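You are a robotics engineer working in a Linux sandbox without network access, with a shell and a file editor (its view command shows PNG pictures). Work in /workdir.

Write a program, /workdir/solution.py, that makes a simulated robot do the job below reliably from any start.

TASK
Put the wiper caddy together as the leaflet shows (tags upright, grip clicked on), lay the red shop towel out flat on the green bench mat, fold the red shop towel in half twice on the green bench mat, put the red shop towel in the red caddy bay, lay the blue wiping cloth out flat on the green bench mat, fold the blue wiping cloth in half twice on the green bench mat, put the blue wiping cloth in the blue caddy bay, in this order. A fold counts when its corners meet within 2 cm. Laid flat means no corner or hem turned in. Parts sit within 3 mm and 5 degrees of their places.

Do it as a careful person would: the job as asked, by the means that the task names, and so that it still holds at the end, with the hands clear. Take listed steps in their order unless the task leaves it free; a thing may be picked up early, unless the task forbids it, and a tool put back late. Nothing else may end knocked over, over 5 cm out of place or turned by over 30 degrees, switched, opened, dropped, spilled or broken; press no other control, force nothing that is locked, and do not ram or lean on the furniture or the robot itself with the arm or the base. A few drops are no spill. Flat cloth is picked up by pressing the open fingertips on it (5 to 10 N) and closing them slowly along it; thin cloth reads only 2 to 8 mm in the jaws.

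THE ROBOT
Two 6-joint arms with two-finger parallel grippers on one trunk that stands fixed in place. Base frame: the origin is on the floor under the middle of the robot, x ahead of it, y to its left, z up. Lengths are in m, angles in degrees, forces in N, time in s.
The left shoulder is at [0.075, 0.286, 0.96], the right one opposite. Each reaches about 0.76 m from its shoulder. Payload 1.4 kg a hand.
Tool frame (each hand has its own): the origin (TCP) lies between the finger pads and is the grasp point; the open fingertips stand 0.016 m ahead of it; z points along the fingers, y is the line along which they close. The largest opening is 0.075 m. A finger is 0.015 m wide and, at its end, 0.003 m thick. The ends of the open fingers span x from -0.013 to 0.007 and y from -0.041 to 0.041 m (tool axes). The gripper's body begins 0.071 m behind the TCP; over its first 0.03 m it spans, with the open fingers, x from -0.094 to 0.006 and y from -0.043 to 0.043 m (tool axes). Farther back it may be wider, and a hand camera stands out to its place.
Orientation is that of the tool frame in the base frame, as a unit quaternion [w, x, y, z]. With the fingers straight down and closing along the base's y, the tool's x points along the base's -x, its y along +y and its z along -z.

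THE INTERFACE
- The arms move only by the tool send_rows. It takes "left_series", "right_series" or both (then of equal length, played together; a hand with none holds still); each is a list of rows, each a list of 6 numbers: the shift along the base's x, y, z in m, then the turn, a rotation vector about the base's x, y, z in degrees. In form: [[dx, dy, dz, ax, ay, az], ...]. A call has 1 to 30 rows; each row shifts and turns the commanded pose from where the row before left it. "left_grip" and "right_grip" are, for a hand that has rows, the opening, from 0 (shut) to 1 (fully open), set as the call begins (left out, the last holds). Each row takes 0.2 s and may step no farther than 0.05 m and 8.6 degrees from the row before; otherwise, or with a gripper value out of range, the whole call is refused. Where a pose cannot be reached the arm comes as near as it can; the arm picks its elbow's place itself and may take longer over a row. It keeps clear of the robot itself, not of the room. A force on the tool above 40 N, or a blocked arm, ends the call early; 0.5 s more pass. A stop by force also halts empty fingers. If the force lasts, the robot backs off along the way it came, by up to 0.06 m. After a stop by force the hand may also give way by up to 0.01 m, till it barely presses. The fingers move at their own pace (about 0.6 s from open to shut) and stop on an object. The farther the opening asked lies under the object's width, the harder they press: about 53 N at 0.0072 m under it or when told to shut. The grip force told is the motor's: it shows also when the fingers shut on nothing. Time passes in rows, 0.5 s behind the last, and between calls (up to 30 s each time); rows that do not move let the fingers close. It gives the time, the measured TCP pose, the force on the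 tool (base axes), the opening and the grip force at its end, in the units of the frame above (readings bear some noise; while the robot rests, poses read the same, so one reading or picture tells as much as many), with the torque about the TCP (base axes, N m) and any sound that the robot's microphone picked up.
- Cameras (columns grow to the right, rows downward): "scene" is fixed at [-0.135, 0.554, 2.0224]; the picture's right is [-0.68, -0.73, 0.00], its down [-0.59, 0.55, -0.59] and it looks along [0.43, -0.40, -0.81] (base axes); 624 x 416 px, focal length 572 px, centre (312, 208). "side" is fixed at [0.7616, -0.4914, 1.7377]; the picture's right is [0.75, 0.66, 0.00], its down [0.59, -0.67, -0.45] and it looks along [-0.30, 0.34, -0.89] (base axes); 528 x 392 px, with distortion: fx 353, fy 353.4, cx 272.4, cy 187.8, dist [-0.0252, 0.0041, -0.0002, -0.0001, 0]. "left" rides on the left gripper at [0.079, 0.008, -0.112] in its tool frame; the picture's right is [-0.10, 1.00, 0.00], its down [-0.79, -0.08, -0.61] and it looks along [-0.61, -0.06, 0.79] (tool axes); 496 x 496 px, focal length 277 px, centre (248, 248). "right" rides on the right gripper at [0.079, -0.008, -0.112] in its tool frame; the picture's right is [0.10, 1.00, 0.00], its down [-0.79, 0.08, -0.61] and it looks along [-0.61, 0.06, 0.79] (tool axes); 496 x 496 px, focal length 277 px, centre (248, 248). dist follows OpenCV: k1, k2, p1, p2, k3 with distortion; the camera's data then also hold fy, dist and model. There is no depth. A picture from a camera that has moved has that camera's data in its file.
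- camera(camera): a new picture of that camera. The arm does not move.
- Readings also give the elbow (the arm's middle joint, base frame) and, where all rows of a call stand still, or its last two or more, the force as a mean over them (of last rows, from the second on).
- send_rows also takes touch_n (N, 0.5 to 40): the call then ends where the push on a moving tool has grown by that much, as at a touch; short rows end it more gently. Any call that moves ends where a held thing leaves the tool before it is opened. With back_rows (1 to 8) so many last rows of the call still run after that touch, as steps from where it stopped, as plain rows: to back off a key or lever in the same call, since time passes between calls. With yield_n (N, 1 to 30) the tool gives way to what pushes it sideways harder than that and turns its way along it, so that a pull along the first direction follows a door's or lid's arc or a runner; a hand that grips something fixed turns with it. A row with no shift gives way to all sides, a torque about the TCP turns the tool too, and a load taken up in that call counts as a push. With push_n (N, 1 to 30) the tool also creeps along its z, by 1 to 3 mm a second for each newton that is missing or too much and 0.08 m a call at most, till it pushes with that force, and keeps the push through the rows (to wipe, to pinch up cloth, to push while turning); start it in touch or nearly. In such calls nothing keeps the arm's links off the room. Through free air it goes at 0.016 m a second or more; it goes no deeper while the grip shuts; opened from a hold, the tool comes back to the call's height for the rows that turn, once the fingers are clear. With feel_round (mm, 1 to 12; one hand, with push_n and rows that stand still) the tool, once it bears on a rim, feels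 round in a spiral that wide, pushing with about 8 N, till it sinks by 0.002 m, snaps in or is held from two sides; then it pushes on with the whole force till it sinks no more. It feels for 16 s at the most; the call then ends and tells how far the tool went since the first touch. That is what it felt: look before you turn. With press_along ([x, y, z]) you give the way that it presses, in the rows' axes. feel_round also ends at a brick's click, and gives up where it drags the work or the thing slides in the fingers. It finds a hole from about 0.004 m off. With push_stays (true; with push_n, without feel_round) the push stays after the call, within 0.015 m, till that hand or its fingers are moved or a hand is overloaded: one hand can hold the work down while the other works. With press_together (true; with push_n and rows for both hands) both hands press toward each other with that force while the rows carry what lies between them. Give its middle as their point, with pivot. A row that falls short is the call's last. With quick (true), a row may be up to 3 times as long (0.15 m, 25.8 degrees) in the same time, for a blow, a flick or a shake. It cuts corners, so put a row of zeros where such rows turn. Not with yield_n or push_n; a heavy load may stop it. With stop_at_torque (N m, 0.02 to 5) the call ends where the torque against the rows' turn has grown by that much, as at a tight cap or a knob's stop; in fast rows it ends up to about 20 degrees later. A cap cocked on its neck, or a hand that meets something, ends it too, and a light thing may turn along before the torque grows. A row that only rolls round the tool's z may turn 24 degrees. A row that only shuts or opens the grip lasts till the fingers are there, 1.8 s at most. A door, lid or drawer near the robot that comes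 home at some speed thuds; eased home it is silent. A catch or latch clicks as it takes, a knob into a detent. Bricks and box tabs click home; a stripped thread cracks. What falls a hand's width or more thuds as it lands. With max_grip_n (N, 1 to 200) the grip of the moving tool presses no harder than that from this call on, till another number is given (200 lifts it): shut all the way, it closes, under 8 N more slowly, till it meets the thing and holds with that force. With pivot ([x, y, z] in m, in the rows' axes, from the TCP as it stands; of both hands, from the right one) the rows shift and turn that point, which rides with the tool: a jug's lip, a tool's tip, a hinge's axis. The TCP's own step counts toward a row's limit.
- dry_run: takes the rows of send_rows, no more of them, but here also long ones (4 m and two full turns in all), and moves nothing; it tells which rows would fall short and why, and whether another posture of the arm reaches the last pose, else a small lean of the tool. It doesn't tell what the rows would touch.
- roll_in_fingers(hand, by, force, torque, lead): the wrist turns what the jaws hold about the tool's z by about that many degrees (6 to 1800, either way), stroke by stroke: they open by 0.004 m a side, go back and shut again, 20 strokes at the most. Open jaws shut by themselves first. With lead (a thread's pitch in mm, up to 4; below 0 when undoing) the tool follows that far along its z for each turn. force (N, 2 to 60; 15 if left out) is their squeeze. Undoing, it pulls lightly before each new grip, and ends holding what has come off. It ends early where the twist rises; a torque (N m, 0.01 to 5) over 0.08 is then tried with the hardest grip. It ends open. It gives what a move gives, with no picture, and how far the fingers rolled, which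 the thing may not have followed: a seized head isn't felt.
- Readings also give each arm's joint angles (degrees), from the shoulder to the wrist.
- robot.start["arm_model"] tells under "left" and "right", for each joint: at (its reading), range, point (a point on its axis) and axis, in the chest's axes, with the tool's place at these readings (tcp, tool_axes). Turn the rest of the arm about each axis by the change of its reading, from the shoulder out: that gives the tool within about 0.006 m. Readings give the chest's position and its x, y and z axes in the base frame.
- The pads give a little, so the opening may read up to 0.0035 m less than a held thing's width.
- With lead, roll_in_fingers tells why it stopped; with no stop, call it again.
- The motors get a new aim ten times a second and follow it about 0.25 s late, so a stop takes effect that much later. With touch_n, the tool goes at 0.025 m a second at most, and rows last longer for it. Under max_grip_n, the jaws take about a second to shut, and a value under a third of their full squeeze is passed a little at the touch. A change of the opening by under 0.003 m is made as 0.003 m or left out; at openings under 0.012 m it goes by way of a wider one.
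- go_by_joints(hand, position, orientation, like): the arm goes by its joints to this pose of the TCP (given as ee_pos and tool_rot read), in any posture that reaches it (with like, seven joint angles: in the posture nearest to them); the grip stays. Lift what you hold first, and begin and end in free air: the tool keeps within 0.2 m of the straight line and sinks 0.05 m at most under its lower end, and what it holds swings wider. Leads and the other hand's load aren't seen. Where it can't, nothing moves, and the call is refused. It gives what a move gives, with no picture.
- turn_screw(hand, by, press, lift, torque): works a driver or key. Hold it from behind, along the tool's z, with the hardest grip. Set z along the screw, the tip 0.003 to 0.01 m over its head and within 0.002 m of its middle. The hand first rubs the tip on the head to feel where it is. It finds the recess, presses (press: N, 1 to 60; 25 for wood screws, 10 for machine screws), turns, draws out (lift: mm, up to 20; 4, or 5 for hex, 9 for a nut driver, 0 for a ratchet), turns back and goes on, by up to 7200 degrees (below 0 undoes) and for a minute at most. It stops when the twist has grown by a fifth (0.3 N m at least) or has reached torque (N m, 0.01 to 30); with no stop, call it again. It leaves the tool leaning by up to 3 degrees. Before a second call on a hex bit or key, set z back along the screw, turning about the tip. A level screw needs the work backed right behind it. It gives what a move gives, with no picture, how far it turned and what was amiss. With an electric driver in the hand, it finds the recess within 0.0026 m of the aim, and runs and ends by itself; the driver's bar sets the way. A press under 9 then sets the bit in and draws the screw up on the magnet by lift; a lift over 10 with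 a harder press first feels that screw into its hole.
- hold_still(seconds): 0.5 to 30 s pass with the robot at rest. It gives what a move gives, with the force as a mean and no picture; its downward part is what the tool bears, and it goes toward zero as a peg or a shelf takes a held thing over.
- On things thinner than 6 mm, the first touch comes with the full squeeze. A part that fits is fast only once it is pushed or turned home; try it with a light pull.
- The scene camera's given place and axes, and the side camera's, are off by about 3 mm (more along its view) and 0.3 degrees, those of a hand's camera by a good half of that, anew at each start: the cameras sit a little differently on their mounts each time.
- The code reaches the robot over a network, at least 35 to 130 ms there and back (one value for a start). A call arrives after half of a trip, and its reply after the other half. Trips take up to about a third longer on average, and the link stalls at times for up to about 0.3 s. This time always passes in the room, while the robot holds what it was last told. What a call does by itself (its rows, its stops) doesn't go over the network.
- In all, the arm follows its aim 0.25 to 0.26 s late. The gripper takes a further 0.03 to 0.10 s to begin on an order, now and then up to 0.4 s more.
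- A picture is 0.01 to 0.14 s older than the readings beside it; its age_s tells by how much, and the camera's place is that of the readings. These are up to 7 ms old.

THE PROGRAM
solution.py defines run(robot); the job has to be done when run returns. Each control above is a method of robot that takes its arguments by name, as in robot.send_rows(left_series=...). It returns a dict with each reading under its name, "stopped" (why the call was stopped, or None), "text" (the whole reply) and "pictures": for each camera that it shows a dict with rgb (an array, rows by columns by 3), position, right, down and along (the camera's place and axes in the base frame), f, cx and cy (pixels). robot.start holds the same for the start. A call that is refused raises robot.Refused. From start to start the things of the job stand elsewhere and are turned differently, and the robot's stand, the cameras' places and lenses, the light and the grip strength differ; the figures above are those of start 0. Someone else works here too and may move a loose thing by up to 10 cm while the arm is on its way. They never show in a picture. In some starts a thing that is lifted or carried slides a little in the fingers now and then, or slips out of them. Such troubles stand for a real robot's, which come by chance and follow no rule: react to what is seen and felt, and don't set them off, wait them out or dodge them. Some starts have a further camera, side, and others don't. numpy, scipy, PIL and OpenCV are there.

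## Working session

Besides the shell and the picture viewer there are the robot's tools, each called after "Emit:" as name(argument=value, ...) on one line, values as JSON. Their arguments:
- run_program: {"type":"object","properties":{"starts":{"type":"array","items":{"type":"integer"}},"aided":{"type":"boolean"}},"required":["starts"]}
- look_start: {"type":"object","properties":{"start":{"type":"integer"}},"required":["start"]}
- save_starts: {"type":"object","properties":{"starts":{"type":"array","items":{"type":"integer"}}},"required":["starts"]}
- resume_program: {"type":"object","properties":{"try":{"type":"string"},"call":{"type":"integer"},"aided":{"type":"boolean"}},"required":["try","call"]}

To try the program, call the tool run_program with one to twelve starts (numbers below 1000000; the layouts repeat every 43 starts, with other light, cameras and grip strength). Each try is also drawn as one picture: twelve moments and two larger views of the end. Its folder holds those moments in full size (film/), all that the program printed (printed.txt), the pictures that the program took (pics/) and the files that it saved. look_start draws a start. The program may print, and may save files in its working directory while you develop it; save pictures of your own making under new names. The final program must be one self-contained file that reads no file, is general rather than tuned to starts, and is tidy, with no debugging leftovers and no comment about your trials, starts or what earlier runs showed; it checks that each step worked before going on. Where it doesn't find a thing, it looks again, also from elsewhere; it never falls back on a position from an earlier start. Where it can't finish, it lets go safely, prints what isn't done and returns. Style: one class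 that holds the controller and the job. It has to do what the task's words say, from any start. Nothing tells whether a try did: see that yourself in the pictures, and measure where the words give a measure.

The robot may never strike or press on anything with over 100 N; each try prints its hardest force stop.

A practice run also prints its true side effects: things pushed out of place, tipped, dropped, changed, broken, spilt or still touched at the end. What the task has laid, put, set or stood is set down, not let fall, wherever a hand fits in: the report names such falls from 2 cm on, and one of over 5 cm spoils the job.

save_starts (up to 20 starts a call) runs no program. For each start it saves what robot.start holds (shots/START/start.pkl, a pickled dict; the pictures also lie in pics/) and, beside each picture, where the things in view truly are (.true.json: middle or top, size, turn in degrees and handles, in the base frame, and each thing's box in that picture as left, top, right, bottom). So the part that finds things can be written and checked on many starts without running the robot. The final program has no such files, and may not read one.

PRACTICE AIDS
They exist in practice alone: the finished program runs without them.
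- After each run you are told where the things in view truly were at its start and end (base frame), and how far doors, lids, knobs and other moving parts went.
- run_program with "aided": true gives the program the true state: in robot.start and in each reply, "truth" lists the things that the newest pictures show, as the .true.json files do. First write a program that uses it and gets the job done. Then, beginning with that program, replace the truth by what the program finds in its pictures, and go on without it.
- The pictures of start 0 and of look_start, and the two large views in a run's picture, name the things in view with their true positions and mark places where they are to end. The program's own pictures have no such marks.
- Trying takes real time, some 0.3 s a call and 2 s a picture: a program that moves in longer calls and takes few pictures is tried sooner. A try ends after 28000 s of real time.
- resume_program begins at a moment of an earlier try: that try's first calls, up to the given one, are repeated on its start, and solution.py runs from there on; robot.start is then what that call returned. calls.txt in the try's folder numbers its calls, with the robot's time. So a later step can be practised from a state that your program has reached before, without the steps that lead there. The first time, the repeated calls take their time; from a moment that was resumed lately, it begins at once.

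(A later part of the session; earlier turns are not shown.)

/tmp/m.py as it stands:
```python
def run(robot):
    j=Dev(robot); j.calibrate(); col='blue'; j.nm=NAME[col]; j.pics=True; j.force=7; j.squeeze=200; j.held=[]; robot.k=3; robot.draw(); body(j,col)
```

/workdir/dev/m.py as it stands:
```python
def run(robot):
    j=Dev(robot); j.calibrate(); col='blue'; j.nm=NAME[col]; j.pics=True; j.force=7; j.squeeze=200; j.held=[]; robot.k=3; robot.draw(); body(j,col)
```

```bash
cd /workdir; cat src/50_fold.py
```

```text
    # ------------------------------------------------------------ spreading a cloth

    def draw_out(self, cloth):
        """Lift a heap by a jutting corner and trail it across the mat; gives the places where it was let go."""
        hand = 'left' if cloth['middle'][1] > 0.0 else 'right'
        choices = []
        for corner in cloth['corners']:
            for cost, poses, _ in self.pinch_stances(hand, cloth, corner['point'] + 0.02 * corner['inward'], 0.05)[:1]:
                merit = length(corner['point'] - cloth['middle']) + 0.06 * corner_merit(corner) - 0.012 * cost
                choices.append((merit + self.random.normal(0, 0.005), poses[0]))
        if not choices:
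            raise RuntimeError(f"the {cloth['colour']} cloth is out of reach")
        pose = max(choices, key=lambda choice: choice[0])[1]
        self.park(OTHER[hand])
        self.plan({hand: pose})
        if self.pinch(cloth, {hand: pose}, 0.05):
            side = SIDE[hand]
            route = [at_height(0.6 * cloth['middle'] + 0.4 * pose[0][:2], 0.4), (0, -0.13 * side, 0.41),
                     (0, 0.12 * side, 0.06), (0, 0.16 * side, 0.026)]
            self.move({hand: [self.reach_down(hand, point) for point in route]})
        self.let_go([hand], 0.05)
        return [self.tips(hand)[:2]]

    def plan_lay(self, cloth, handled):
        """Both hands' poses for pinching the ends of a hem, one not handled just now if possible,
        and the way along x (1 or -1) that this hem faces; None if there is no such pair."""
        hems = [(merit * 0.45 ** sum(any(length(end['point'] - place) < 0.07 for place in handled) for end in ends), *ends)
                for merit, *ends in likely_hems(cloth)]
        best, plan = 0, None
        for merit, a, b in sorted(hems, key=lambda hem: -hem[0])[:5]:
            along = unit(b['point'] - a['point'])
            inward = np.array([-along[1], along[0]])
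            ends = [end['point'] + 0.018 * end['inward'] + (PINCH_WIDTH / 2 + OVERHANG - 0.013) * inward for end in (a, b)]
            for left, right in (ends, ends[::-1]):
                if merit > best and abs(wrap(heading(left - right) - 90)) < (100 if cloth['area'] < 0.045 else 55):
                    poses, cost = self.best_stance({
                        'left': self.pinch_stances('left', cloth, left, PINCH_WIDTH, heading(right - left)),
                        'right': self.pinch_stances('right', cloth, right, PINCH_WIDTH, heading(left - right))})
                    if merit / (1 + 0.1 * cost) > best:
                        best = merit / (1 + 0.1 * cost)
                        plan = {hand: path[0] for hand, path in poses.items()}, np.sign(cross(inward, right - left))
        return plan

    def lay_out(self, cloth, grips, way):
        """Lift the cloth by the ends of a hem, pull that taut and trail the cloth onto the mat;
        a whole hem is then wiped flat. Gives the places where the cloth was let go."""
        self.plan(grips)
        if not self.pinch(cloth, grips):
            self.put_down(HANDS)
            return [pose[0][:2] for pose in grips.values()]
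        line = self.tips('left') - self.tips('right')
        swing = wrap(90 - heading(line))
        yaws = {hand: np.clip(self.wrist_state(hand, grips[hand])[3] + swing + 28 * SIDE[hand], -85, 85) - 28 * SIDE[hand]
                for hand in HANDS}
        leans = {'left': 16 * (yaws['left'] < -60), 'right': 6 * (yaws['right'] > 60)}
        middle = np.array([np.clip(0.4 - self.bench[0][0], -0.012, 0.012), 0.005 + max(0, length(line) - 0.25) / 2, 0])
        ahead, hanging, width = way * X, CLOTH_SIDE - PINCH_WIDTH - OVERHANG, min(length(line), 0.3)
        trail = dict.fromkeys(HANDS, 0)

        def step(along, height, tilt=0, opening=0.0, force=None):
            poses = {}
            for hand in HANDS:
                point = middle + along * ahead + SIDE[hand] * width / 2 * Y
                across = (tipped(tilt * ahead) @ hand_rotation(yaws[hand]))[:, 1]
                finger = across * np.sign(across @ ahead) * opening / 2
                pose = self.over_cloth(hand, point - finger, height - finger[2], yaws[hand], leans[hand], tilt * ahead)
                poses[hand] = shifted(pose if force is None else self.pushing(hand, pose, force), trail[hand])
            return poses

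        self.follow([{hand: shifted(self.aim(hand), 0.08 * Z) for hand in HANDS}, step(-0.08, hanging + 0.07)])
        trail = {hand: self.trail(hand) * [1, 0, 1] for hand in HANDS}
        for _ in range(5):
            width += 0.025
            self.follow([step(-0.08, hanging + 0.07)], speed=0.1)
            reached = length(self.tips('left') - self.tips('right'))
            if width - reached > 0.015 or width > 0.3:
                break
        width = reached + 0.012
        say('PINCH width', round(reached, 3), [self.opening(hand) for hand in HANDS], way, yaws)
        landing = hanging - CLOTH_SIDE / 2 - 0.021
        laid = self.follow([step(-0.17, hanging + 0.06), step(-0.17, hanging + 0.015), step(-0.125, hanging - 0.02),
                            step(landing - 0.025, 0.035, -15), step(landing, 0.018, -15)], speed=0.18)
        trail = {hand: self.trail(hand) * [1, 0, 1] for hand in HANDS}
        down, wiping = landing - 0.014, 3.5 * (0.7 * ahead - Z)
        if not laid or max(map(length, trail.values())) > 0.014:
            self.put_down(HANDS)
        elif 0.215 < reached < 0.275 and cloth['area'] > 0.05 and max(map(self.opening, HANDS)) < 0.0032:
            self.follow([step(down, 0.002, -15), step(down, 0, 0, 0, -3.5 * Z), step(down, 0, 15, 0.005, -3.5 * Z)], speed=0.04, spin=25)
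            self.follow([step(down + 0.04, 0, 7, 0.064, wiping), step(CLOTH_SIDE / 2 - OVERHANG, 0, 6, 0.064, wiping)],
                        speed=0.04, openings=dict.fromkeys(HANDS, 0.06))
            self.follow([{hand: shifted(self.pose(hand), rise * Z) for hand in HANDS} for rise in (0.015, 0.08)], speed=0.12)
        else:
            say('NOWIPE')
            self.follow([step(landing + 0.015, 0.018, -30), step(down, 0.004, -35)], speed=0.06)
            self.follow([step(down - 0.008, height, -35) for height in (0.012, 0.014, 0.016, 0.08)],
                        speed=0.1, openings=dict.fromkeys(HANDS, 0.022))
        return [np.array([0.11 * way, 0.12 * side]) for side in (1, -1)]

    def unroll(self, tips, side):
        """Slide the cloth away from a hem, which brings that out if it is rolled under."""
        first, second = np.roll(tips, -side, 0)[:2]
        along = unit(second - first)
        inward = np.array([-along[1], along[0]])
        starts = [first + share * (second - first) + 0.048 * inward for share in (0.17, 0.83)]
        starts.sort(key=lambda start: start @ [inward[1], -1])
        return self.stroke({hand: (start, start + self.back * inward) for hand, start in zip(HANDS, starts)})

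    def stretch(self, tips, side):
        """Slide both corners of a hem outward to where they belong; tells whether the hands could reach them."""
        first, second, third, fourth = np.roll(tips, -side, 0)
        along = unit(second - first + third - fourth)
        outward = np.array([along[1], -along[0]])
        middle = (third + fourth) / 2
        middle = middle + max(CLOTH_SIDE - 0.003, CLOTH_SIDE / 2 - 0.012 - middle @ outward) * outward
        lines = [(tip - 0.007 * (way * along + outward), middle + way * (CLOTH_SIDE / 2 - 0.002) * along)
                 for tip, way in ((first, -1), (second, 1))]
        lines.sort(key=lambda line: -line[0] @ [outward[1], 1])
        return self.stroke(dict(zip(HANDS, lines)))

    def spread(self, cloth):
        """Lay a cloth out flat on the mat; gives it as it then lies."""
        colour, handled, mends, held = cloth['colour'], [], 0, np.zeros(4)
        for _ in range(SPREAD_STEPS):
            tips, blunt, short, dent = hem_faults(cloth)
            if lies_flat(cloth):
                return cloth
            if mends == 0:
                plan = [[self.stretch, self.unroll, self.stretch, self.stretch], [self.unroll, self.stretch, self.stretch]][self.random.integers(2)]
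                self.back = (0.045, 0.06)[self.random.integers(2)]
            if not mends or plan[mends - 1] != self.unroll:
                side = (short + dent + 0.5 * (np.roll(short, 1) + np.roll(short, -1) + blunt + np.roll(blunt, -1)) + held).argmax()
            mend = plan[mends] if mends < len(plan) and (mends or cloth['area'] > 0.058 and blunt.max() < 0.018) else None
            if abs(cloth['middle']).max() > MAT_HALF:
                handled, mends = self.draw_out(cloth), 0
            elif mend and (say('ACT', mend.__name__[0].upper(), side, *[self.back] * (mend == self.unroll)) or mend(tips, side)):
                mends += 1
            else:
                lay = self.plan_lay(cloth, handled)
                say('ACT lay', lay and int(lay[1]))
                handled, mends = self.lay_out(cloth, *lay) if lay else self.draw_out(cloth), 0
                held = 0.012 * (np.arange(4) == (lay and 2 + lay[1]))
            cloth = self.survey(colour)
        raise RuntimeError(f'the {colour} cloth does not come to lie flat')

    # ------------------------------------------------------------ folding and stowing

    def fold_once(self, cloth):
        """Lift the flat cloth by the middle of its left and right hems, and trail it onto the mat away from the robot."""
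        corners = cloth_corners(cloth)
        ends = {'left': corners[:2].mean(0) - [0.002, 0], 'right': corners[2:].mean(0) - [0.002, 0]}
        inward = {hand: unit(ends[OTHER[hand]] - ends[hand]) for hand in HANDS}
        grips = self.best_stance({hand: self.stances(hand, [(0, heading(inward[hand]), [ends[hand] + 0.017 * inward[hand]])], PINCH_WIDTH)
                                  for hand in HANDS})[0]
        if grips is None:
            return False
        self.plan({hand: path[0] for hand, path in grips.items()})
        if not self.pinch(cloth, {hand: path[0] for hand, path in grips.items()}):
            return self.put_down(HANDS)
        width = length(self.tips('left') - self.tips('right'))
        hanging, spine = (CLOTH_SIDE - PINCH_WIDTH) / 2, np.clip(0.455 - self.bench[0][0], -0.02, 0.12)
        trail = dict.fromkeys(HANDS, 0)

        def step(along, height, tilt=0, stretch=0.012):
            return {hand: shifted(self.over_cloth(hand, (spine + along, 0.015 + SIDE[hand] * (width + stretch) / 2), height,
                                                  -90 * SIDE[hand], 11 + 7 * SIDE[hand], tilt * X), trail[hand]) for hand in HANDS}

        self.follow([{hand: shifted(self.aim(hand), 0.11 * Z) for hand in HANDS}, step(-hanging - 0.045, hanging + 0.02)], speed=0.12)
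        self.shot('up1')
        trail = {hand: self.trail(hand) * [1, 0, 1] for hand in HANDS}
        self.follow([step(-hanging - 0.04, hanging + 0.006), step(0.01 - hanging, hanging - 0.015),
                     step(-0.03, 0.03, 35), step(0, 0.006, 35)], speed=0.1)
        held = self.holds_cloth(HANDS)
        self.follow([step(0, 0.009, 35, 0)], openings=dict.fromkeys(HANDS, 0.016), rest=1)
        self.follow([step(0.02, 0.025, 35, 0), step(0.02, 0.1, 18, 0)], speed=0.1)
        return held

    def take_hems(self, colour, hem, ahead):
        """Pinch the hems of the strip with the right hand; gives the place, or None if that failed.
        A pinch catches only the layers that it touches, so the upper hem is first pushed back off the lower one."""
        def at(inside, height=0.0):
            return self.over_cloth('right', hem + inside * ahead, height, heading(ahead), 20)

        self.hover({'right': at(0.016)}, PINCH_WIDTH)
        for attempt in range(7):
            trail, wanted = self.trail('right'), self.wanted + 0.001 * attempt
            lower, upper = hem_edges(self.picture('right'), colour, hem, ahead)
            if not -0.02 < lower < 0.02:
                break
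            if upper - lower < 0.008:
                self.press({'right': at(upper + 0.017)}, 1.5)
                self.move({'right': shifted(self.pushing('right', at(lower + 0.017 + wanted), 1.5 * (0.6 * ahead - Z)), trail)}, speed=0.04)
                for _ in range(5):
                    before = lower
                    lower, upper = hem_edges(self.picture('right'), colour, hem, ahead)
                    if upper - lower > wanted - 0.001 or lower > before + 0.003:
                        break
                    self.shift(['right'], min(0.005, wanted + 0.001 + lower - upper) * ahead, speed=0.04)
                self.move({'right': [shifted(self.pose('right'), 0.012 * Z), at(upper - 0.002, 0.012)]}, speed=0.08)
                continue
            inside = max(upper - 0.003, lower + 0.01)
            self.press({'right': at(inside)}, PINCH_FORCE)
            say('PINCH at', round(((self.pose('right')[0] - at(lower)[0]) @ ahead) * 1000, 1), self.wrist_state('right', self.pose('right')).round(1))
            self.set_fingers({'right': 0.0})
            self.move({'right': at(inside, 0.02)}, speed=0.08, openings={'right': 0.0})
            view = self.picture('right')
            below = hem + (lower + 0.004) * ahead + np.linspace(-0.01, 0.01, 9)[:, None] * np.cross(Z, ahead)
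            say('PINCHH', self.opening('right'), sample(view[colour], project(view, below))); self.corners('hem')
            if self.holds_cloth(['right']) and sample(view[colour], project(view, below)).mean() < 0.8:
                return hem + inside * ahead
            self.press({'right': at(inside)}, 2)
            self.set_fingers({'right': PINCH_WIDTH})
            self.move({'right': [shifted(self.pose('right'), 0.012 * Z), at(inside, 0.014)]}, speed=0.08)
        self.shift(['right'], 0.08 * Z)
        return None

    def fold_again(self, cloth):
        """Lift the strip by the middle of its hems and of its spine, and trail it onto the mat toward the right."""
        corners = np.c_[cloth_corners(cloth), np.full(4, CLOTH_TOP)]
        left = unit(corners[0] + corners[1] - corners[2] - corners[3])
        ahead, yaw = np.cross(left, Z), heading(left) - 90
        stances = self.stances('left', [(0, yaw, [corners[::3].mean(0) - 0.028 * ahead])], PINCH_WIDTH)
        if not stances:
            return False
        far = stances[0][1][0]
        self.park('left')
        hem = self.take_hems(cloth['colour'], corners[1:3].mean(0), ahead)
        if hem is None:
            return False
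        turns = sorted(itertools.product(range(0, 61, 5), range(0, 46, 5), range(-30, 31, 15)),
                       key=lambda choice: np.hypot(choice[0], choice[1] - 20) + 0.7 * abs(choice[2]))
        aside = (shifted(self.on_cloth(hem, tipped(-tilt * left) @ hand_rotation(yaw + skew, lean)), 0.005 * Z)
                 for tilt, lean, skew in turns)
        aside = next((pose for pose in aside if self.room('right', pose) > 2 and self.arm_gap({'right': pose, 'left': far}) > 0.014
                      and self.trunk_gap('right', pose) > 0.025 and self.gap_to_things('right', pose, 0) > 0.008), None)
        if aside is None:
            say('PINCH no room')
            return self.put_down(['right'])
        self.move({'right': [shifted(self.aim('right'), -0.01 * Z), aside],
                   'left': [shifted(far, 0.03 * ahead + 0.15 * left + 0.15 * Z), shifted(far, 0.015 * ahead + 0.05 * left + 0.03 * Z)]},
                  openings={'left': PINCH_WIDTH + 0.002})
        self.move({'left': shifted(far, 0.016 * Z)}, speed=0.1)
        for attempt in range(3):
            self.press({'left': far}, PINCH_FORCE + 1)
            self.set_fingers({'left': 0.0})
            if self.holds_cloth(['left']):
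                break
            self.move({'left': shifted(far, 0.02 * Z)}, speed=0.1)
            self.move({'left': shifted(far, 0.016 * Z)}, openings={'left': PINCH_WIDTH + 0.008}, rest=1)
        say('PINCHS', self.opening('left'), self.wrist_state('right', aside).round(), self.wrist_state('left', far).round(), self.wrist_state('left', self.pose('left')).round()); self.shot('spine', ['left'])
        if not self.holds_cloth(HANDS):
            return self.put_down(HANDS)
        width, middle = length(self.tips('right') - self.tips('left')), (self.tips('right') + self.tips('left')) / 2
        hanging, end = (CLOTH_SIDE - PINCH_WIDTH) / 2, 0.02

        def step(along, height, tilt, stretch=0.012):
            return {'right': self.over_cloth('right', (middle[0] - (width + stretch) / 2, end - along), height, 0, 20, -tilt * Y),
                    'left': self.over_cloth('left', (middle[0] + (width + stretch) / 2, end - along), height, 0, 2, (45 - tilt) * Y)}

        held = self.follow([step(end - middle[1], 0.03, 30), step(end - middle[1], 0.11, 30), step(-hanging - 0.05, hanging + 0.02, 30)],
                           speed=0.1, openings=dict.fromkeys(HANDS, 0.0))
        self.shot('up2', ['right'])
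        if not (held and self.follow([step(-hanging - 0.045, hanging + 0.006, 30), step(0.015 - hanging, hanging - 0.02, 35),
                                      step(-0.03, 0.03, 55), step(0, 0.008, 55)], speed=0.1)):
            return self.put_down(HANDS)
        say('PINCH down', [self.wrist_state(h, self.pose(h)).round() for h in HANDS], self.arm_gap({}), self.gap_to_things('right', self.pose('right'), 0.02))
        held = self.holds_cloth(HANDS)
        self.follow([step(0, 0.011, 55, 0)], openings=dict.fromkeys(HANDS, 0.02), rest=1)
        self.follow([step(0.025, 0.025, 55, 0), step(0.025, 0.1, 40, 0)], speed=0.1)
        return held

    def scoop(self, cloth):
        """Slide a finger of the right hand under the spine of the folded cloth and grip all its layers."""
        corners = np.c_[cloth_corners(cloth), np.full(4, MAT_TOP)]
        left = unit(corners[0] + corners[1] - corners[2] - corners[3])
        spine = corners[2:].mean(0) - SCOOP_ASIDE * np.cross(left, Z)

        def blade(inside, height, tilt, opening=0.05):
            rotation = tipped(-tilt * left) @ hand_rotation(heading(left) - 90)
            return spine + inside * left + height * Z + rotation @ [0, opening / 2 + 0.003, -FINGERTIP - 0.002], rotation

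        tilt = next((tilt for tilt in range(66, 44, -3) if self.room('right', blade(-0.007, 0, tilt)) > 2
                     and self.gap_to_things('right', blade(-0.007, 0, tilt), 0.05) > 0.004), None)
        if tilt is None:
            return False
        self.park('left')
        self.move({'right': [blade(-0.007, 0.09, tilt), blade(-0.007, 0.008, tilt)]}, openings={'right': 0.05}, max_grip_n=200)
        trail = self.trail('right')
        self.move({'right': shifted(blade(-0.007, -0.003, tilt), trail)}, speed=0.03)
        off = self.pose('right')[0] - blade(-0.007, 0, tilt)[0]
        say('PINCH scoop', tilt, trail, off); self.shot('scoop', ['right'])
        trail[2] += off[2]
        self.move({'right': [shifted(blade(inside, height, tilt), trail) for inside, height in ((-0.004, 0.0015), (self.deep, 0.003))]}, speed=0.06)
        self.shot('in', ['right'])
        self.move({'right': shifted(blade(self.deep, 0.014, tilt - 8), trail)}, speed=0.06)
        self.move({'right': shifted(blade(self.deep + 0.002, 0.026, tilt - 16, 0.0), trail)}, speed=0.05, openings={'right': 0.0}, rest=1)
        say('PINCHE', self.opening('right')); self.shot('shut', ['right'])
        return self.holds_cloth(['right']) or self.put_down(['right'])

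    def stow(self, cloth):
        """Carry the folded cloth by its spine, and trail it over the wall into its bay."""
        def step(y, height, tilt):
            point = carried(self.caddy, [BAY_X[cloth['colour']] - SCOOP_ASIDE, y, 0])
            return {'right': self.over_cloth('right', point, height, heading(self.caddy[1][:, 0]), 6, -tilt * self.caddy[1][:, 1])}

        if not self.scoop(cloth):
            return False
        held = self.follow([step(0.28, 0.07, 40), step(0.19, 0.13, 35), step(0.11, 0.14, 35)], speed=0.12)
        self.shot('over', ['right', 'scene'])
        held = held and self.follow([step(0.06, 0.115, 40), step(0.015, 0.075, 40)], speed=0.08)
        self.shot('rim', ['right', 'scene'])
        held = held and self.follow([step(-0.015, 0.04, 38), step(-0.04, 0.022, 33)], speed=0.06) and self.holds_cloth(['right'])
        self.shot('down', ['right', 'scene'])
        self.set_fingers({'right': 0.017})
        self.move({'right': [shifted(self.aim('right'), rise * Z - 0.012 * self.caddy[1][:, 1]) for rise in (0.022, 0.14)]}, speed=0.1)
        return held
```

```bash
cd /workdir; cat exp/r.py; cat exp/common.py; cat dev/go.sh; cat build.sh; ls dev exp runs | head -150
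```

```text
def run(robot):
    j=Dev(robot); j.calibrate(); j.mark('cal'); mock='mock' in os.getcwd()
    s=int(os.getcwd().split('start')[-1]); col=('red','blue')[s%2]; j.nm=NAME[col]; j.random=np.random.default_rng(s)
    j.wanted=(0.011,0.013)[s//2%2]; say('VAR',col,j.wanted)
    for name in () if mock else PART_SIZE:
        try: say('DONE',name,j.assemble(name) is not None); j.report(name)
        except RuntimeError as e:
            say('ERR',e); j.report(name); j.mark('dropped')
            for t in ((0,-0.05,0),(0.04,-0.3,0),(0.1,-0.48,0),(0.25,-0.25,0)):
                j.fly({'right':j.view_pose('right',t,0.42)},openings={'right':0}); j.look('right')
            return
        j.mark(name)
    if mock: j.parts={n:j.seat_of(n) for n in PART_SIZE}
    j.fly({'right':j.park_pose('right')}); j.mark('end')
    body(j,col,430)
class Late(Exception): pass
def body(j,col,T):
    t0=j.reading['time']; survey=j.survey; mock='mock' in os.getcwd()
    def timed(c):
        r=survey(c)
        if j.reading['time']>t0+T-60 and not j.pics and not lies_flat(r): raise Late
        return r
    Dev.survey=lambda self,c: timed(c)
    cloth=j.whole_cloth(col,[])
    try:
        while True:
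            j.pics=False; cloth=j.spread(cloth); folds=0; j.pics=True
            for _ in range(5):
                say('ACT',('fold1','fold2','stow')[folds])
                if folds==2: close_up(j,cloth)
                if (j.fold_once,j.fold_again,j.stow)[folds](cloth) and folds==2: bay_look(j,col); return
                cloth=j.survey(col)
                folds=next((n for n in (folds+1,folds) if n<3 and lies_folded(cloth,n,(0.004,0.004,0.02)[n])),None)
                if folds is None: break
    except Late:
        if mock:
            j.unroll(hem_faults(cloth if cloth['area']>0.04 else survey(col))[0],1); cloth=survey(col); j.fold_once(cloth); j.fold_again(cloth); j.stow(cloth); close_up(j,cloth)
def close_up(j,cloth):
    p=at_height(cloth_corners(cloth)[1],0)
    j.park('right')
    for yaw,sl,d in ((-45,15,0.2),(-60,50,0.17)):
        j.move({'left':j.view_pose('left',p,d,yaw,sl)}); j.look('left')
def last_cloth(run,n):
    with open('/workdir/runs/%s/cloths.pkl'%run,'rb') as f:
        while True:
            k,c=pickle.load(f)
            if k==n: return c
def bay_look(j,col):
    j.move({'right':j.view_pose('right',carried(j.caddy,[BAY_X[col],0,0]),0.3)},openings={'right':0}); j.picture('right'); j.corners('bay')
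cd /workdir; M=dev/m.py; grep -q "calibrate" exp/r.py && M=""
./build.sh "$@" exp/r.py $M && python3 dev/mock.py ${MS:-1} && ./build.sh "$@" exp/r.py dev/guard.py
#!/bin/bash
# usage: build.sh [experiment.py]   (no argument: the final program)
cd /workdir
if [ -n "$1" ]; then cat src/[1-8]*.py dev/devtail.py "$@" > solution.py; else cat src/*.py > solution.py; fi
cat src/[1-8]*.py > dev/lib.py
python3 -m py_compile solution.py
dev:
__pycache__
acts.py
base0.py
cal004.pkl
cal004b.pkl
crop.py
devtail.py
dv.py
ed.py
f2.py
go.sh
guard.py
hands.py
im.py
kin.py
last.sh
lib.py
logbot.py
m.py
mock.py
p1.py
parts.py
pin.py
rect.py
roll.py
see.sh
see2.sh
sel.py
seq.sh
sim0.py
t1.py
t10.py
t11.py
t12.py
t13.py
t14.py
t15.py
t16.py
t17.py
t18.py
t19.py
t2.py
t20.py
t21.py
t22.py
t23.py
t24.py
t25.py
t3.py
t30.py
t4.py
t5.py
t6.py
t7.py
t8.py
t9.py
tips.py
tops.py
vis0.py
zc.py
zz.py

exp:
batch042.py
batch1.py
common.py
e1.py
e10.py
e11.py
e12.py
e13.py
e14.py
e15.py
e16.py
e17.py
e18.py
e19.py
e2.py
e20.py
e3.py
e4.py
e5.py
e6.py
e7.py
e8.py
e9.py
r.py

runs:
003_start0
004_start0
004_start1
004_start2
004_start8
005_start1
005_start2
006_start0
006_start1
006_start19
006_start25
007_start0
008_start0
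008_start1
008_start10
008_start11
008_start2
008_start3
008_start4
008_start5
008_start6
008_start7
008_start8
008_start9
009_start9
010_start9
011_start9
012_start0
012_start1
012_start10
012_start11
012_start2
012_start3
012_start4
012_start5
012_start6
012_start7
012_start8
012_start9
013_start5
014_start5
015_start12
015_start13
015_start14
015_start15
015_start16
015_start17
015_start18
015_start19
015_start20
015_start21
015_start22
015_start23
016_start0
016_start1
016_start10
016_start11
016_start2
016_start3
016_start4
```

```bash
cd /workdir; cat dev/devtail.py; cat dev/guard.py dev/m.py; cat dev/acts.py; cat dev/f2.py; cat dev/sel.py; cat dev/im.py; cat dev/ed.py; ls runs | tail -60 | tr '\n' ' '
```

```text
# ======================= development harness (not part of the final program)
import sys, pickle, time, os, traceback, builtins
sys.path.insert(0, '/workdir/dev')
from logbot import Log
np.set_printoptions(precision=4, suppress=True, linewidth=200)
cv2.setNumThreads(1)
def say(*a):
    with open('dev.txt', 'a') as f: builtins.print(*a, file=f)
class Dev(CaddyJob):
    def __init__(self, robot):
        self.robot = Log(robot); self.reading = robot.start
        if 'right' in robot.start['pictures'] and 'left' in robot.start['pictures']: super().__init__(self.robot)
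        self.t0 = time.time(); os.makedirs('st', exist_ok=True)
    def state(self): return {k: v for k, v in self.__dict__.items() if k not in ('robot', 'reading', 't0', 'overview')}
    def mark(self, name=''):
        pickle.dump(self.state(), open('st/%04d.pkl' % self.robot.n, 'wb')); say('### MARK', name, 'call', self.robot.n, 'real %.0f' % (time.time() - self.t0), 'sim', self.reading.get('time'))
    def restore(self, run, call):
        self.__dict__.update(pickle.load(open('/workdir/runs/%s/st/%04d.pkl' % (run, call), 'rb'))); self.robot.n = call; self.overview = []; self.__dict__.setdefault('parts', {}); self.__dict__.setdefault('leaflet', (np.array([0.25,0,0.0]), turn(Y,30))); self.__dict__.setdefault('gains', {n: np.ones(3, np.float32) for n in ('left','right','scene','side')})
    def send(self, paths, openings=None, **options):
        t = time.time(); goal = {h: p[-1] for h, p in paths.items()}; ok = super().send(paths, openings, **options); r = self.reading
        who = [f.name for f in traceback.extract_stack()[:-1] if f.name not in ('send', 'move', 'shift', 'set_fingers')][-1]
        say(self.robot.n, who, '%dr %.0fs t=%.0f' % (len(next(iter(paths.values()))), time.time() - t, r['time']), *['| %s %s e%s F%s op %.1f/%.0f' % (h[0], (self.pose(h)[0] * 1000).round(1).tolist(), ((self.read_pose(h)[0] - goal[h][0]) * 1000).round(1).tolist(), r[h + '_ft_force'], r[h + '_opening'] * 1000, r[h + '_grip_force']) for h in paths], options or '', '' if ok else 'STOP %s' % r['stopped'])
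        extra = [l for l in r['text'].split('\n') if not l.startswith(('time', 'left_', 'right_', 'chest', 'left joints', 'right joints', 'stops so far'))]
        if extra: say('    >>', extra)
        return ok
    def picture(self, name):
        view = super().picture(name); view['n'] = self.robot.n; self.keep(view); return view
    def keep(self, view):
        with open('views.pkl', 'ab') as f: pickle.dump(dict({k: v for k, v in view.items() if not (isinstance(v, np.ndarray) and v.size > 1000)}, gain=self.gains[view['name']], bench=self.bench, caddy=self.caddy, truth=dict(self.robot.truth), hands={h: (self.pose(h), self.opening(h)) for h in HANDS}), f)
    def look(self, hand):
        before = self.pose(hand); view = super().look(hand); self.keep(view)
        say(self.robot.n, 'look', hand, 'support', view['support'], 'innov', ((view['tool'][0] - before[0]) * 1000).round(1), np.degrees(to_rotvec(view['tool'][1] @ before[1].T)).round(2), '' if not self.caddy else 'caddy %s %.2f' % ((self.caddy[0][:2] * 1000).round(1), heading(self.caddy[1][:, 0])))
        return view
    def true(self, name, key='centre'):
        return np.array(self.robot.truth[name][key]) - np.array(self.robot.truth['green bench mat']['top']) + MAT_TOP * Z
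    def report(self, name, held=None):
        self.picture('right')
        t = self.robot.truth; n = {'grip': 'carry grip'}.get(name, name); o = ''
        if 'wiper caddy' in t:
            c = t['wiper caddy']; R = turn(Z, c['yaw'] + 90); p = R.T @ (np.array(t[n]['centre']) - c['centre']) + [0, 0.004, 0.025 - PART_SIZE[name][2] / 2] - PART_SEAT[name][0]
            o = 'true %s yaw %.0f tilt %s caddy %s' % ((turn(Z, -PART_SEAT[name][1]) @ p * 1000).round(0), wrap(t[n].get('yaw', 0) - c['yaw'] - 90 - PART_SEAT[name][1], 180), t[n].get('tilt'), (self.true('wiper caddy')[:2] * 1000 - [40, -301]).round())
        if held:
            b = compose(inverse(self.seat_of(name)), compose(self.pose('right'), held)); o += ' belief %s %s' % ((b[0] * 1000).round(1), np.degrees(to_rotvec(b[1])).round(1))
        say('REPORT', self.robot.n, name, o)
NAME = {'red': 'red shop towel', 'blue': 'blue wiping cloth'}
def _plan(self, P): pickle.dump((self.seen_n, P), open('plans.pkl', 'ab'))
def _shot(self, t, cams=('left',)):
    if not self.pics: return
    for h in cams: self.picture(h)
    self.corners(t)
def _corners(self, t):
    c = self.true(self.nm, 'own_corners'); say('HANG', t, (c*1000).round().astype(int).tolist(), np.sort(length(c[:, None] - c[None])[np.triu_indices(4, 1)] * 1000).round())
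def _whole(self, colour, views):
    n0 = self.robot.n; cloth = CaddyJob.whole_cloth(self, colour, views); self.nm = NAME[colour]; self.seen_n = self.robot.n
    if cloth:
        cloth['ns'] = [v['n'] for v in views]; pickle.dump((self.robot.n, cloth), open('cloths.pkl', 'ab'))
        try: f = [np.round(x * 1000).astype(int).tolist() for x in (rectangle_faults(cloth, 0, 0) if cloth['area'] < 0.045 else hem_faults(cloth)[1:])]
        except Exception as e: f = repr(e)
        say('TOP', self.robot.n, colour, '%.4f' % cloth['area'], self.robot.truth.get(self.nm, {}).get('lies_open'), f, 't=%.0f' % self.reading['time'])
        if self.nm in self.robot.truth: self.corners('top')
        self.mark('seen')
    return cloth
Dev.plan, Dev.shot, Dev.corners, Dev.whole_cloth = _plan, _shot, _corners, _whole
Dev.pics = False; Dev.seen_n = 0; Dev.random = np.random.default_rng(0); Dev.H = 0.014; Dev.sweep = 0.014; Dev.tilt = 7; Dev.fol = 0.028
Dev.deep = 0.017
Dev.wanted = 0.012; Dev.back = 0.055; Dev.empty_bays = ['red', 'blue']

_run = run
def run(robot):
    try: _run(robot)
    except Exception:
        say('CRASH', traceback.format_exc())
        if 'mock' in os.getcwd(): raise
def run(robot):
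    j=Dev(robot); j.calibrate(); col='blue'; j.nm=NAME[col]; j.pics=True; j.force=7; j.squeeze=200; j.held=[]; robot.k=3; robot.draw(); body(j,col)
"""acts.py run : one line per start with actions and results"""
import sys,glob,re
for d in sorted(glob.glob('/workdir/runs/%s_start*'%sys.argv[1]),key=lambda d:int(d.split('start')[1])):
    o=[]
    for l in open(d+'/dev.txt'):
        w=l.split()
        if l.startswith('TOP') and len(w)>4: o.append('%s/%s'%(w[1],w[4].lstrip('0')))
        elif l.startswith('ACT'): o.append('['+' '.join(w[1:]).replace('0.0','').replace('1.0','').replace('stretch','S').replace('lay ','L')+']')
        elif w and w[0] in ('CRASH','ASTRAY'): o.append(w[0])
        elif 'STOP' in l: o.append('!'+w[1])
    print(d.split('start')[1]+':',''.join(o))
import sys,glob,re,numpy as np
for d in sorted(glob.glob('/workdir/runs/%s_start*'%sys.argv[1]),key=lambda d:int(d.split('start')[1])):
    o=[];on=False
    for l in open(d+'/dev.txt'):
        w=l.split()
        if l.startswith('VAR'): var=l[4:-1]
        if l.startswith('ACT'): on='fold' in l or 'stow' in l; o+=['\n  '+w[1]]*on
        elif not on: continue
        elif l.startswith('PINCH edges'): a=[np.median([float(x) for x in g.split()]) for g in re.findall(r'\[(.*?)\]',l)]; o.append('%g:%g'%(a[0],a[1]))
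        elif l.startswith('PINCHH'): o.append('H%.1f/%d'%(float(w[1])*1000,l.split('[')[1].count('1')))
        elif l.startswith('PINCHS'): o.append('S%.1f'%(float(w[1])*1000))
        elif l.startswith('HANG') and w[1] in sys.argv[2].split(','): o.append(w[1]+l[l.index('[['):l.index(']]')].replace(' ','').replace('],[',' ').replace('[[','(')+')')
    if o: print(d.split('start')[1],var,' '.join(o))
"""sel.py step cols run:start:n,n ... : chosen rectified surveys"""
from tops import *
ims=[]
for a in sys.argv[3:]:
    r,s,ns=a.split(':'); run='%s_start%s'%(r,s); V=views(run,False); C=dict(allp('/workdir/runs/%s/cloths.pkl'%run)); P=dict(allp('/workdir/runs/%s/plans.pkl'%run))
    want=[]
    for q in ns.split(','):
        lo,hi=(q.split('-')*2)[:2]; want+=[n for n in C if int(lo)<=n<=int(hi)]
    for n in want:
        c=C[n]; m=c['middle'] if c['area']<0.03 else np.zeros(2); h=0.1 if c['area']<0.03 else 0.18
        im,px=topview([V[k] for k in c['ns']],m-h,m+h-1e-6,float(sys.argv[1])*h/0.18); nm=NAME[c['colour']]; im=np.clip(im*1.2,0,255).astype(np.uint8)
        if nm in V[n]['truth']:
            for p in true(V[n],nm,'own_corners'): cv2.circle(im,px(p),2,(0,255,255) if p[2]>0.0045 else (0,0,0),-1)
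        for h,pose in P.get(n,{}).items(): cv2.line(im,px(carried(pose,[0,0.016,0.016])),px(carried(pose,[0,-0.016,0.016])),(0,255,0),1)
        ims.append(label(im,'%s/%d %.2f'%(s,n,V[n]['truth'].get(nm,{}).get('lies_open',0))))
cv2.imwrite('/workdir/v/a.png',montage(ims,int(sys.argv[2])))
"""im.py cols size run:n,n,n ... : raw pictures"""
from dv import *
import glob
ims=[]
for a in sys.argv[3:]:
    run,ns=a.split(':')
    for r in ns.split(','):
        lo,hi=(r.split('-')*2)[:2]
        for n in range(int(lo),int(hi)+1):
            for f in glob.glob('/workdir/runs/%s/im/%04d_*.png'%(run,n)):
                s=int(sys.argv[2]); ims.append(label(cv2.resize(cv2.imread(f),(s,s),interpolation=cv2.INTER_AREA),'%s/%d'%(run.split('start')[1],n)))
cv2.imwrite('/workdir/v/a.png',montage(ims,int(sys.argv[1]))); print(len(ims))
def sub(f,a,b,c=1):
    f='/workdir/'+f; s=open(f).read(); assert s.count(a)>=1,(f,a); open(f,'w').write(s.replace(a,b) if c==0 else s.replace(a,b,c))
def between(f,a,b,new):
    f='/workdir/'+f; s=open(f).read(); i=s.index(a); k=s.index(b,i) if b else len(s); open(f,'w').write(s[:i]+new+s[k:])
HEAD,PARTS,CORE,ASM,CLOTH,FOLD=['src/'+n+'.py' for n in '10_head 15_parts 20_core 30_assembly 40_cloth 50_fold'.split()]
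030_start7 031_start7 032_start7 033_start7 034_start7 035_start7 036_start7 037_start7 038_start7 039_start7 040_start7 041_start19 042_start0 042_start1 042_start16 042_start17 042_start18 042_start2 042_start21 042_start25 042_start27 042_start28 042_start3 042_start8 043_start0 043_start1 043_start16 043_start17 043_start18 043_start19 043_start2 043_start21 043_start25 043_start28 043_start3 043_start8 044_start0 044_start1 044_start16 044_start17 044_start18 044_start19 044_start2 044_start21 044_start25 044_start28 044_start3 044_start8 045_start43 045_start44 045_start45 045_start46 045_start47 045_start48 045_start49 045_start50 045_start51 045_start52 045_start53 045_start54 
```

```bash
cd /workdir; python3 dev/acts.py 045; cat dev/mock.py; df -h . | tail -1
```

```text
43: 186/.23198/.18[L1]211/.21[L-1]225/.47[L1]243/.5[L-1]257/.59[L1]273/.64[L-1]292/.7[L1]306/.82[S 3]316/.87[U 2 45]325/.75[S 2]335/.91[S 3]344/.93[L1]363/.93
44: 180/.24192/.28[L1]214/.4[L-1]227/.63[L-1]244/.71[L1]257/.81[S 3]264/.88[U 3 45]272/.81[S 3]281/.87[S 3]290/.85[L-1]ASTRAY307/.89[S 3]316/.93[U 3 6]324/.7[S 3]ASTRAYASTRAY335/.87[S 0]344/.93[L-1]!survey364/.89[U 3 6]372/.7[S 3]381/.95
45: 185/.24197/.17[L1]210/.21[L-1]224/.33[L1]237/.34[L-1]252/.52[L1]264/.66[L-1]283/.73[L1]301/.94[S 3]310/.93[U 3 45]318/.81[S 3]327/.95[S 3]336/.93[L-1]351/1.0[fold1]367/.49[fold2]423/.49[fold2]490/.51[L-1]502/.45
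46: 
47: 193/.23205/.16[L-1]218/.24[L1]233/.44[L-1]247/.45[L1]263/.48[L-1]276/.67[L1]288/.61[L-1]300/.61[L1]312/.72[L-1]324/.68[L1]337/.8[S 1][L-1]351/.89[S 2]359/.86[U 2 6]367/.68
48: 167/.28179/.22[L-1]192/.52[L1]207/.8[U 3 45]215/.76[S 3]224/1.0[fold1]236/.51[fold2]263/.26[stow]
49: !fly
50: 168/.27182/.27[L-1]200/.6[L1]212/.75[L-1]227/.79[L1]242/.94[S 0]252/.95[U 3 6]259/.76[S 3]269/.94[S 3]278/.93[L-1]294/.88[U 1 6]304/.74[S 1]314/.92[S 1]324/.95[L1]339/.95[S 3]348/1.0[fold1]!pinch360/.9[U 0 45]370/.77
51: 170/.25182/.35[L-1]195/.49[L1]207/.68[L-1]225/.92[U 1 6]234/.74[S 1]244/.92[S 1]254/.94[L-1]269/.92[U 0 45]!hover[L1]284/.78[S 3]293/.89[U 3 6]301/.76[S 3]310/.98[S 3]319/.98[L-1]335/.93[S 1]345/.96[U 1 45]354/.84[S 1]!stroke364/.95
52: 202/.25214/.3[L-1]227/.59[L1]240/.73[L-1]256/.98[fold1]268/.52[fold2]298/.25[L-1]311/.28[L1]325/.53[L-1]342/.68[L1]357/.96[U 3 45]365/.79[S 3]373/.9[S 2]380/.93[L-1]395/.99[fold1]407/.51[fold2]434/.26[stow]
53: ASTRAYASTRAY174/.23186/.19[L-1]198/.28[L1]216/.3[L1]232/.34[L-1]247/.66[L1]260/.75[L-1]273/.86[S 1]281/.9[U 1 6]288/.69[S 1]296/.91[S 1]304/.95[L-1]318/.99[S 3]325/.99[U 0 45]!hover[L1]ASTRAYASTRAYASTRAYASTRAY345/.93[S 3]352/.91[U 3 6]360/.77[S 3]367/.93[S 3]375/.94
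54: 
"""kinematic mock: python3 dev/mock.py [start]"""
import sys,os,pickle,shutil,numpy as np,cv2,time
sys.path.insert(0,'/workdir'); import solution as S
from scipy.spatial.transform import Rotation as Ro
class Refused(Exception): pass
class Mock:
    Refused=Refused
    def __init__(s):
        s.st=pickle.load(open('/workdir/shots/0/start.pkl','rb')); s.t=0; s.P={}; s.op={h:0.075 for h in S.HANDS}
        for h in S.HANDS:
            w,x,y,z=s.st[h+'_tool_rot']; s.P[h]=(np.array(s.st[h+'_ee_pos']),Ro.from_quat([x,y,z,w]).as_matrix())
        s.mount={h:S.compose(S.inverse(s.P[h]),S.CaddyJob.given_camera(s.st['pictures'][h])) for h in S.HANDS}
        s.rng=np.random.default_rng(0); s.k=0; s.draw(); s.start=dict(s.read(),pictures={c:s.pic(c) for c in s.st['pictures']})
    def draw(s):
        s.map=np.full((1600,1200,3),170,np.uint8)
        def poly(p,c): cv2.fillPoly(s.map,[((np.array(p)+[0.425,0.8])*1000).astype(np.int32)],c)
        sq=np.array([[1,1],[-1,1],[-1,-1],[1,-1]])
        poly(sq*0.165,(50,120,90)); poly(sq*S.PATCH_HALF+[0.04-0.097,-0.305],(190,50,50)); poly(sq*S.PATCH_HALF+[0.04+0.097,-0.305],(60,100,200))
        c=(170,60,60) if int(sys.argv[1] if len(sys.argv)>1 else 0)%2==0 else (60,100,190)
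        if s.k==0: poly(sq*0.07+s.rng.normal(0,0.02,(4,2))+[-0.06,0.33],c)
        else: poly(sq*0.13@S.turn(S.Z,s.rng.normal(0,20)/s.k**2)[:2,:2]+s.rng.normal(0,0.03,(4,2))/s.k**3,c)
    def pic(s,c):
        p=dict(s.st['pictures'][c]); cam=S.compose(s.P[c],s.mount[c]) if c in S.HANDS else S.CaddyJob.given_camera(p)
        p['position']=cam[0]; p['right'],p['down'],p['along']=cam[1].T; H,W=p['rgb'].shape[:2]
        v={'camera':cam,'focus':np.array([p['f']]*2),'centre':np.array([p['cx'],p['cy']])-0.5,'lens':np.array(p.get('dist',[0,0])[:2],float)}
        g=S.on_plane(v,np.dstack(np.meshgrid(np.arange(W),np.arange(H))),0.743)
        p['rgb']=cv2.GaussianBlur(cv2.remap(s.map,((g[...,:2]+[0,0.8])*1000).astype(np.float32),None,1,borderValue=(150,150,150)),(0,0),0.7); return p
    def truth(s):
        return [dict(name=n,centre=[0.4,0,0.75],top=[0.425,0,0.742],own_corners=[[0.4,0,0.75]]*4,lies_open=0.5,yaw=0,tilt=0) for n in ('green bench mat','red shop towel','blue wiping cloth','divider','red tag','blue tag','carry grip')]
    def read(s,stopped=None):
        r={'time':s.t,'stopped':stopped,'text':'time','pictures':{},'truth':s.truth()}
        for h in S.HANDS:
            x,y,z,w=Ro.from_matrix(s.P[h][1]).as_quat(); r.update({h+'_ee_pos':s.P[h][0].tolist(),h+'_tool_rot':[w,x,y,z],h+'_opening':max(0.0015,s.op[h]),h+'_grip_force':50,h+'_ft_force':[0,0,0],h+'_moment':[0,0,0]})
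        return r
    def camera(s,camera): return {'pictures':{camera:s.pic(camera)},'truth':s.truth()}
    def hold_still(s,seconds): s.t+=seconds; return s.read()
    def send_rows(s,**k):
        laid=False
        for h in S.HANDS:
            rows=k.get(h+'_series',[]); assert len(rows)<=30
            if h+'_grip' in k:
                assert rows; laid|=s.op[h]==0 and k[h+'_grip']>0 and s.P[h][0][2]<0.78; s.op[h]=k[h+'_grip']*0.075
            for r in rows:
                f=3 if k.get('quick') else 1
                assert S.length(r[:3])<=0.05*f and S.length(r[3:])<=8.6*f
                s.P[h]=S.nudged(s.P[h],np.r_[r[:3],np.radians(r[3:])])
            if rows: n=len(rows)
        if laid: s.k+=1; s.draw()
        s.t+=0.6+0.2*n; return s.read()
d='/tmp/mock/x_start%s'%(sys.argv[1] if len(sys.argv)>1 else 0); shutil.rmtree(d,True); os.makedirs(d); os.chdir(d)
t=time.time(); m=Mock(); S.run(m); print('ok sim %.0f real %.0f'%(m.t,time.time()-t))
/dev/vda        252G   11G   71G  13% /
```

```bash
cd /workdir; ls bak bak/*; grep -n "def " exp/e*.py exp/batch*.py | grep -v "def run" | cut -c1-150 | head -60; grep -rn -i "drag" exp bak --include=*.py | cut -c1-200 | head -20
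```

```text
bak:
src_044

bak/src_044:
10_head.py
15_parts.py
20_core.py
30_assembly.py
40_cloth.py
50_fold.py
exp/e10.py:3:    def shot(tag,h,t,d,yaw,slant):
exp/e12.py:1:def tips4(cloth):
exp/e12.py:6:def tip_pose(j,h,p,way):
exp/e12.py:12:def drag(j,spots,ways,dist,force,mu=0.8):
exp/e12.py:19:def stretch(j,cloth,k,force):
exp/e13.py:1:def tips4(cloth):
exp/e13.py:6:def tip_pose(j,h,p):
exp/e13.py:12:def drag(j,spots,goals,force=2.5,mu=1.0):
exp/e13.py:21:def lay(j,cloth,H=0.018,W=0.036,roll=25,extra=0.008,zt=0.022):
exp/e13.py:41:    def one(h,x,z,w,roll):
exp/e13.py:47:    def B(x,z,roll=0): return {h:one(h,x,z,w,roll) for h in HANDS}
exp/e13.py:62:def unroll(j,cloth,way):
exp/e14.py:1:def tips4(cloth):
exp/e14.py:6:def plan_lay(j,cloth,H,W):
exp/e14.py:20:def lay(j,cloth,H=0.06,W=0.036,roll=30,flip=False,zt=0.022,back=0.6):
exp/e14.py:31:    def one(h,x,z,w,roll):
exp/e14.py:37:    def B(x,z,roll=0): return {h:one(h,x,z,w,roll) for h in HANDS}
exp/e14.py:65:def unroll(j,cloth,way,side=0.04):
exp/e15.py:1:def lay_s(j,cloth,H=0.014,W=0.036,roll=15,force=4.0,sweep=0.014,over=0.012):
exp/e15.py:12:    def one(h,x,z,w,roll,op):
exp/e15.py:19:    def B(x,z,roll=0,op=0): return {h:one(h,x,z,w,roll,op) for h in HANDS}
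exp/e15.py:20:    def F(b,mu): return {h:j.pushing(h,p,force*(mu*way*X-Z)) for h,p in b.items()}
exp/e15.py:31:    def shot(t):
exp/e16.py:1:def C(j,t): 
exp/e16.py:3:def shot(j,t,hands=HANDS):
exp/e16.py:6:def sides(cloth):
exp/e16.py:8:def fold1(j,cloth,way=1,W=0.036,roll=35):
exp/e16.py:13:    def one(h,x,z,w,roll):
exp/e16.py:18:    def B(s,z,roll=0): return {h:one(h,end+s*way,z,w,roll) for h in HANDS}
exp/e16.py:25:def fold2(j,cloth,W=0.05,force=8,roll=45):
exp/e16.py:31:    def B(y,z,roll=0): return {h:j.tips_pose(h,np.array([0.0,0.02+y,z+CLOTH_TOP]),turn(X,roll)@hand_rotation(0,lean))}
exp/e16.py:35:def stow(j,cloth,W=0.05,force=8,roll=15):
exp/e16.py:40:    def B(y,z,roll=0): return {h:j.tips_pose(h,carried(j.caddy,[BAY_X[cloth['colour']],y,z+0.006]),turn(X,roll)@hand_rotation(0,20))}
exp/e17.py:1:def last_cloth(run,n):
exp/e17.py:6:def edge_pose(j,h,e,inward,W,gap,roll,lean,yaw):
exp/e17.py:10:def edge_test(j,cloth,y,W,roll,plough,bias,force=7,h='right',lean=10):
exp/e17.py:18:def fold2b(j,cloth,W=0.06,roll=45):
exp/e17.py:28:    def B(y,z,roll=0): return {h:j.tips_pose(h,np.array([0.0,-0.02+y,z+CLOTH_TOP]),turn(X,roll)@hand_rotation(0,lean))}
exp/e17.py:32:def edge_pinch(j,h,e,inward,W,force=7,gap=0.006):
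exp/e17.py:38:def fold2h(j,cloth,W=0.038,ends=(0,3)):
exp/e17.py:44:    def B(y,z,roll=0): return {h:shifted(j.tips_pose(h,np.array([x0,y0,z+CLOTH_TOP])+y*toward(yaw+90),turn(X,roll)@hand_rotation(yaw,lea
exp/e17.py:51:def edge_pinch(j,h,e,inward,W,force=5,gap=0.005,roll=5,lean=10):
exp/e17.py:54:    def st(t):
exp/e17.py:63:def edge_pinch(j,h,e,inward,W,force=7,gap=0.004,roll=2.5,lean=10,follow=0.028):
exp/e17.py:66:    def st(t):
exp/e18.py:1:def hem_at(j,h,col,p,n):
exp/e18.py:6:def fold2m(j,cloth,W=0.036,far='right',push=0.022,pf=2.0):
exp/e18.py:9:    def H(h,p,z=0,roll=0,lean=10,yaw=yaw): return j.within_reach(h,shifted(j.on_cloth(p,turn(toward(yaw),-SIDE[h]*roll)@hand_rotation(yaw
exp/e18.py:19:    def B(y,z,rf=22,rn=20): return {far:H(far,np.array([mid[0]+w/2,y]),z,rf,2,0),near:H(near,np.array([mid[0]-w/2,y]),z,rn,10,0)}
exp/e19.py:1:def fold2m(j,cloth,W=0.034,far='right',push=0.014,pf=2.0,hl=20):
exp/e19.py:4:    def H0(h,p,z=0,roll=0,lean=hl,yaw=yaw,t=0): return shifted(j.on_cloth(p,turn(toward(yaw),-SIDE[h]*roll)@hand_rotation(yaw+t,lean)),z*
exp/e19.py:5:    def H(h,*a,**k): return j.within_reach(h,H0(h,*a,**k),2.0,FINGERTIP)
exp/e19.py:20:    def B(y,z,rf=22,rn=20): return {far:H(far,np.array([mid[0]+w/2,y]),z,rf,2,0),near:H(near,np.array([mid[0]-w/2,y]),z,rn,hl,0)}
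exp/e19.py:27:def stow(j,cloth,W=0.05):
exp/e19.py:30:    def B(x,z): return {h:j.tips_pose(h,carried(j.caddy,[BAY_X[cloth['colour']]+x,0,z+0.006]),hand_rotation(-90,lean))}
exp/e2.py:1:def pinch(j,G,w=0.035,z=0.002):
exp/e2.py:9:def top(j,h='left',y=0.05):
exp/e2.py:31:        def both(x,z,w,lean=0): return {h:j.tips_pose(h,np.array([x,SIDE[h]*w/2,z]),hand_rotation(-SIDE[h]*35,lean)) for h in HANDS}
exp/e20.py:1:def scoop(j,cloth,tilt=60,W=0.045,depth=0.025,force=1.5,hold=False,speed=0.05,finish=True):
exp/e20.py:4:    def P(s,z,t,w):
exp/e4.py:25:    if best is None: say('NO PAIR'); return drag(j,cloth)
exp/e4.py:44:def drag(j,cloth):
exp/e4.py:58:    cloth=j.whole_cloth(col,[]); drag(j,cloth)
exp/e13.py:12:def drag(j,spots,goals,force=2.5,mu=1.0):
exp/e13.py:66:    drag(j,S,{'left':m+(CLOTH_SIDE/2+0.008)*u-0.014*D[a],'right':m-(CLOTH_SIDE/2+0.008)*u-0.014*D[b]})
exp/e12.py:12:def drag(j,spots,ways,dist,force,mu=0.8):
exp/e12.py:24:    drag(j,{h:C[i]-0.014*D[i] for h,i in idx.items()},{h:unit(g) for h,g in go_.items()},{h:length(g) for h,g in go_.items()},force)
```

```bash
cd /workdir/dev; python3 sel.py 0.0015 7 045:44:257-381 045:50:227-360 
```

```text
(no output)
```

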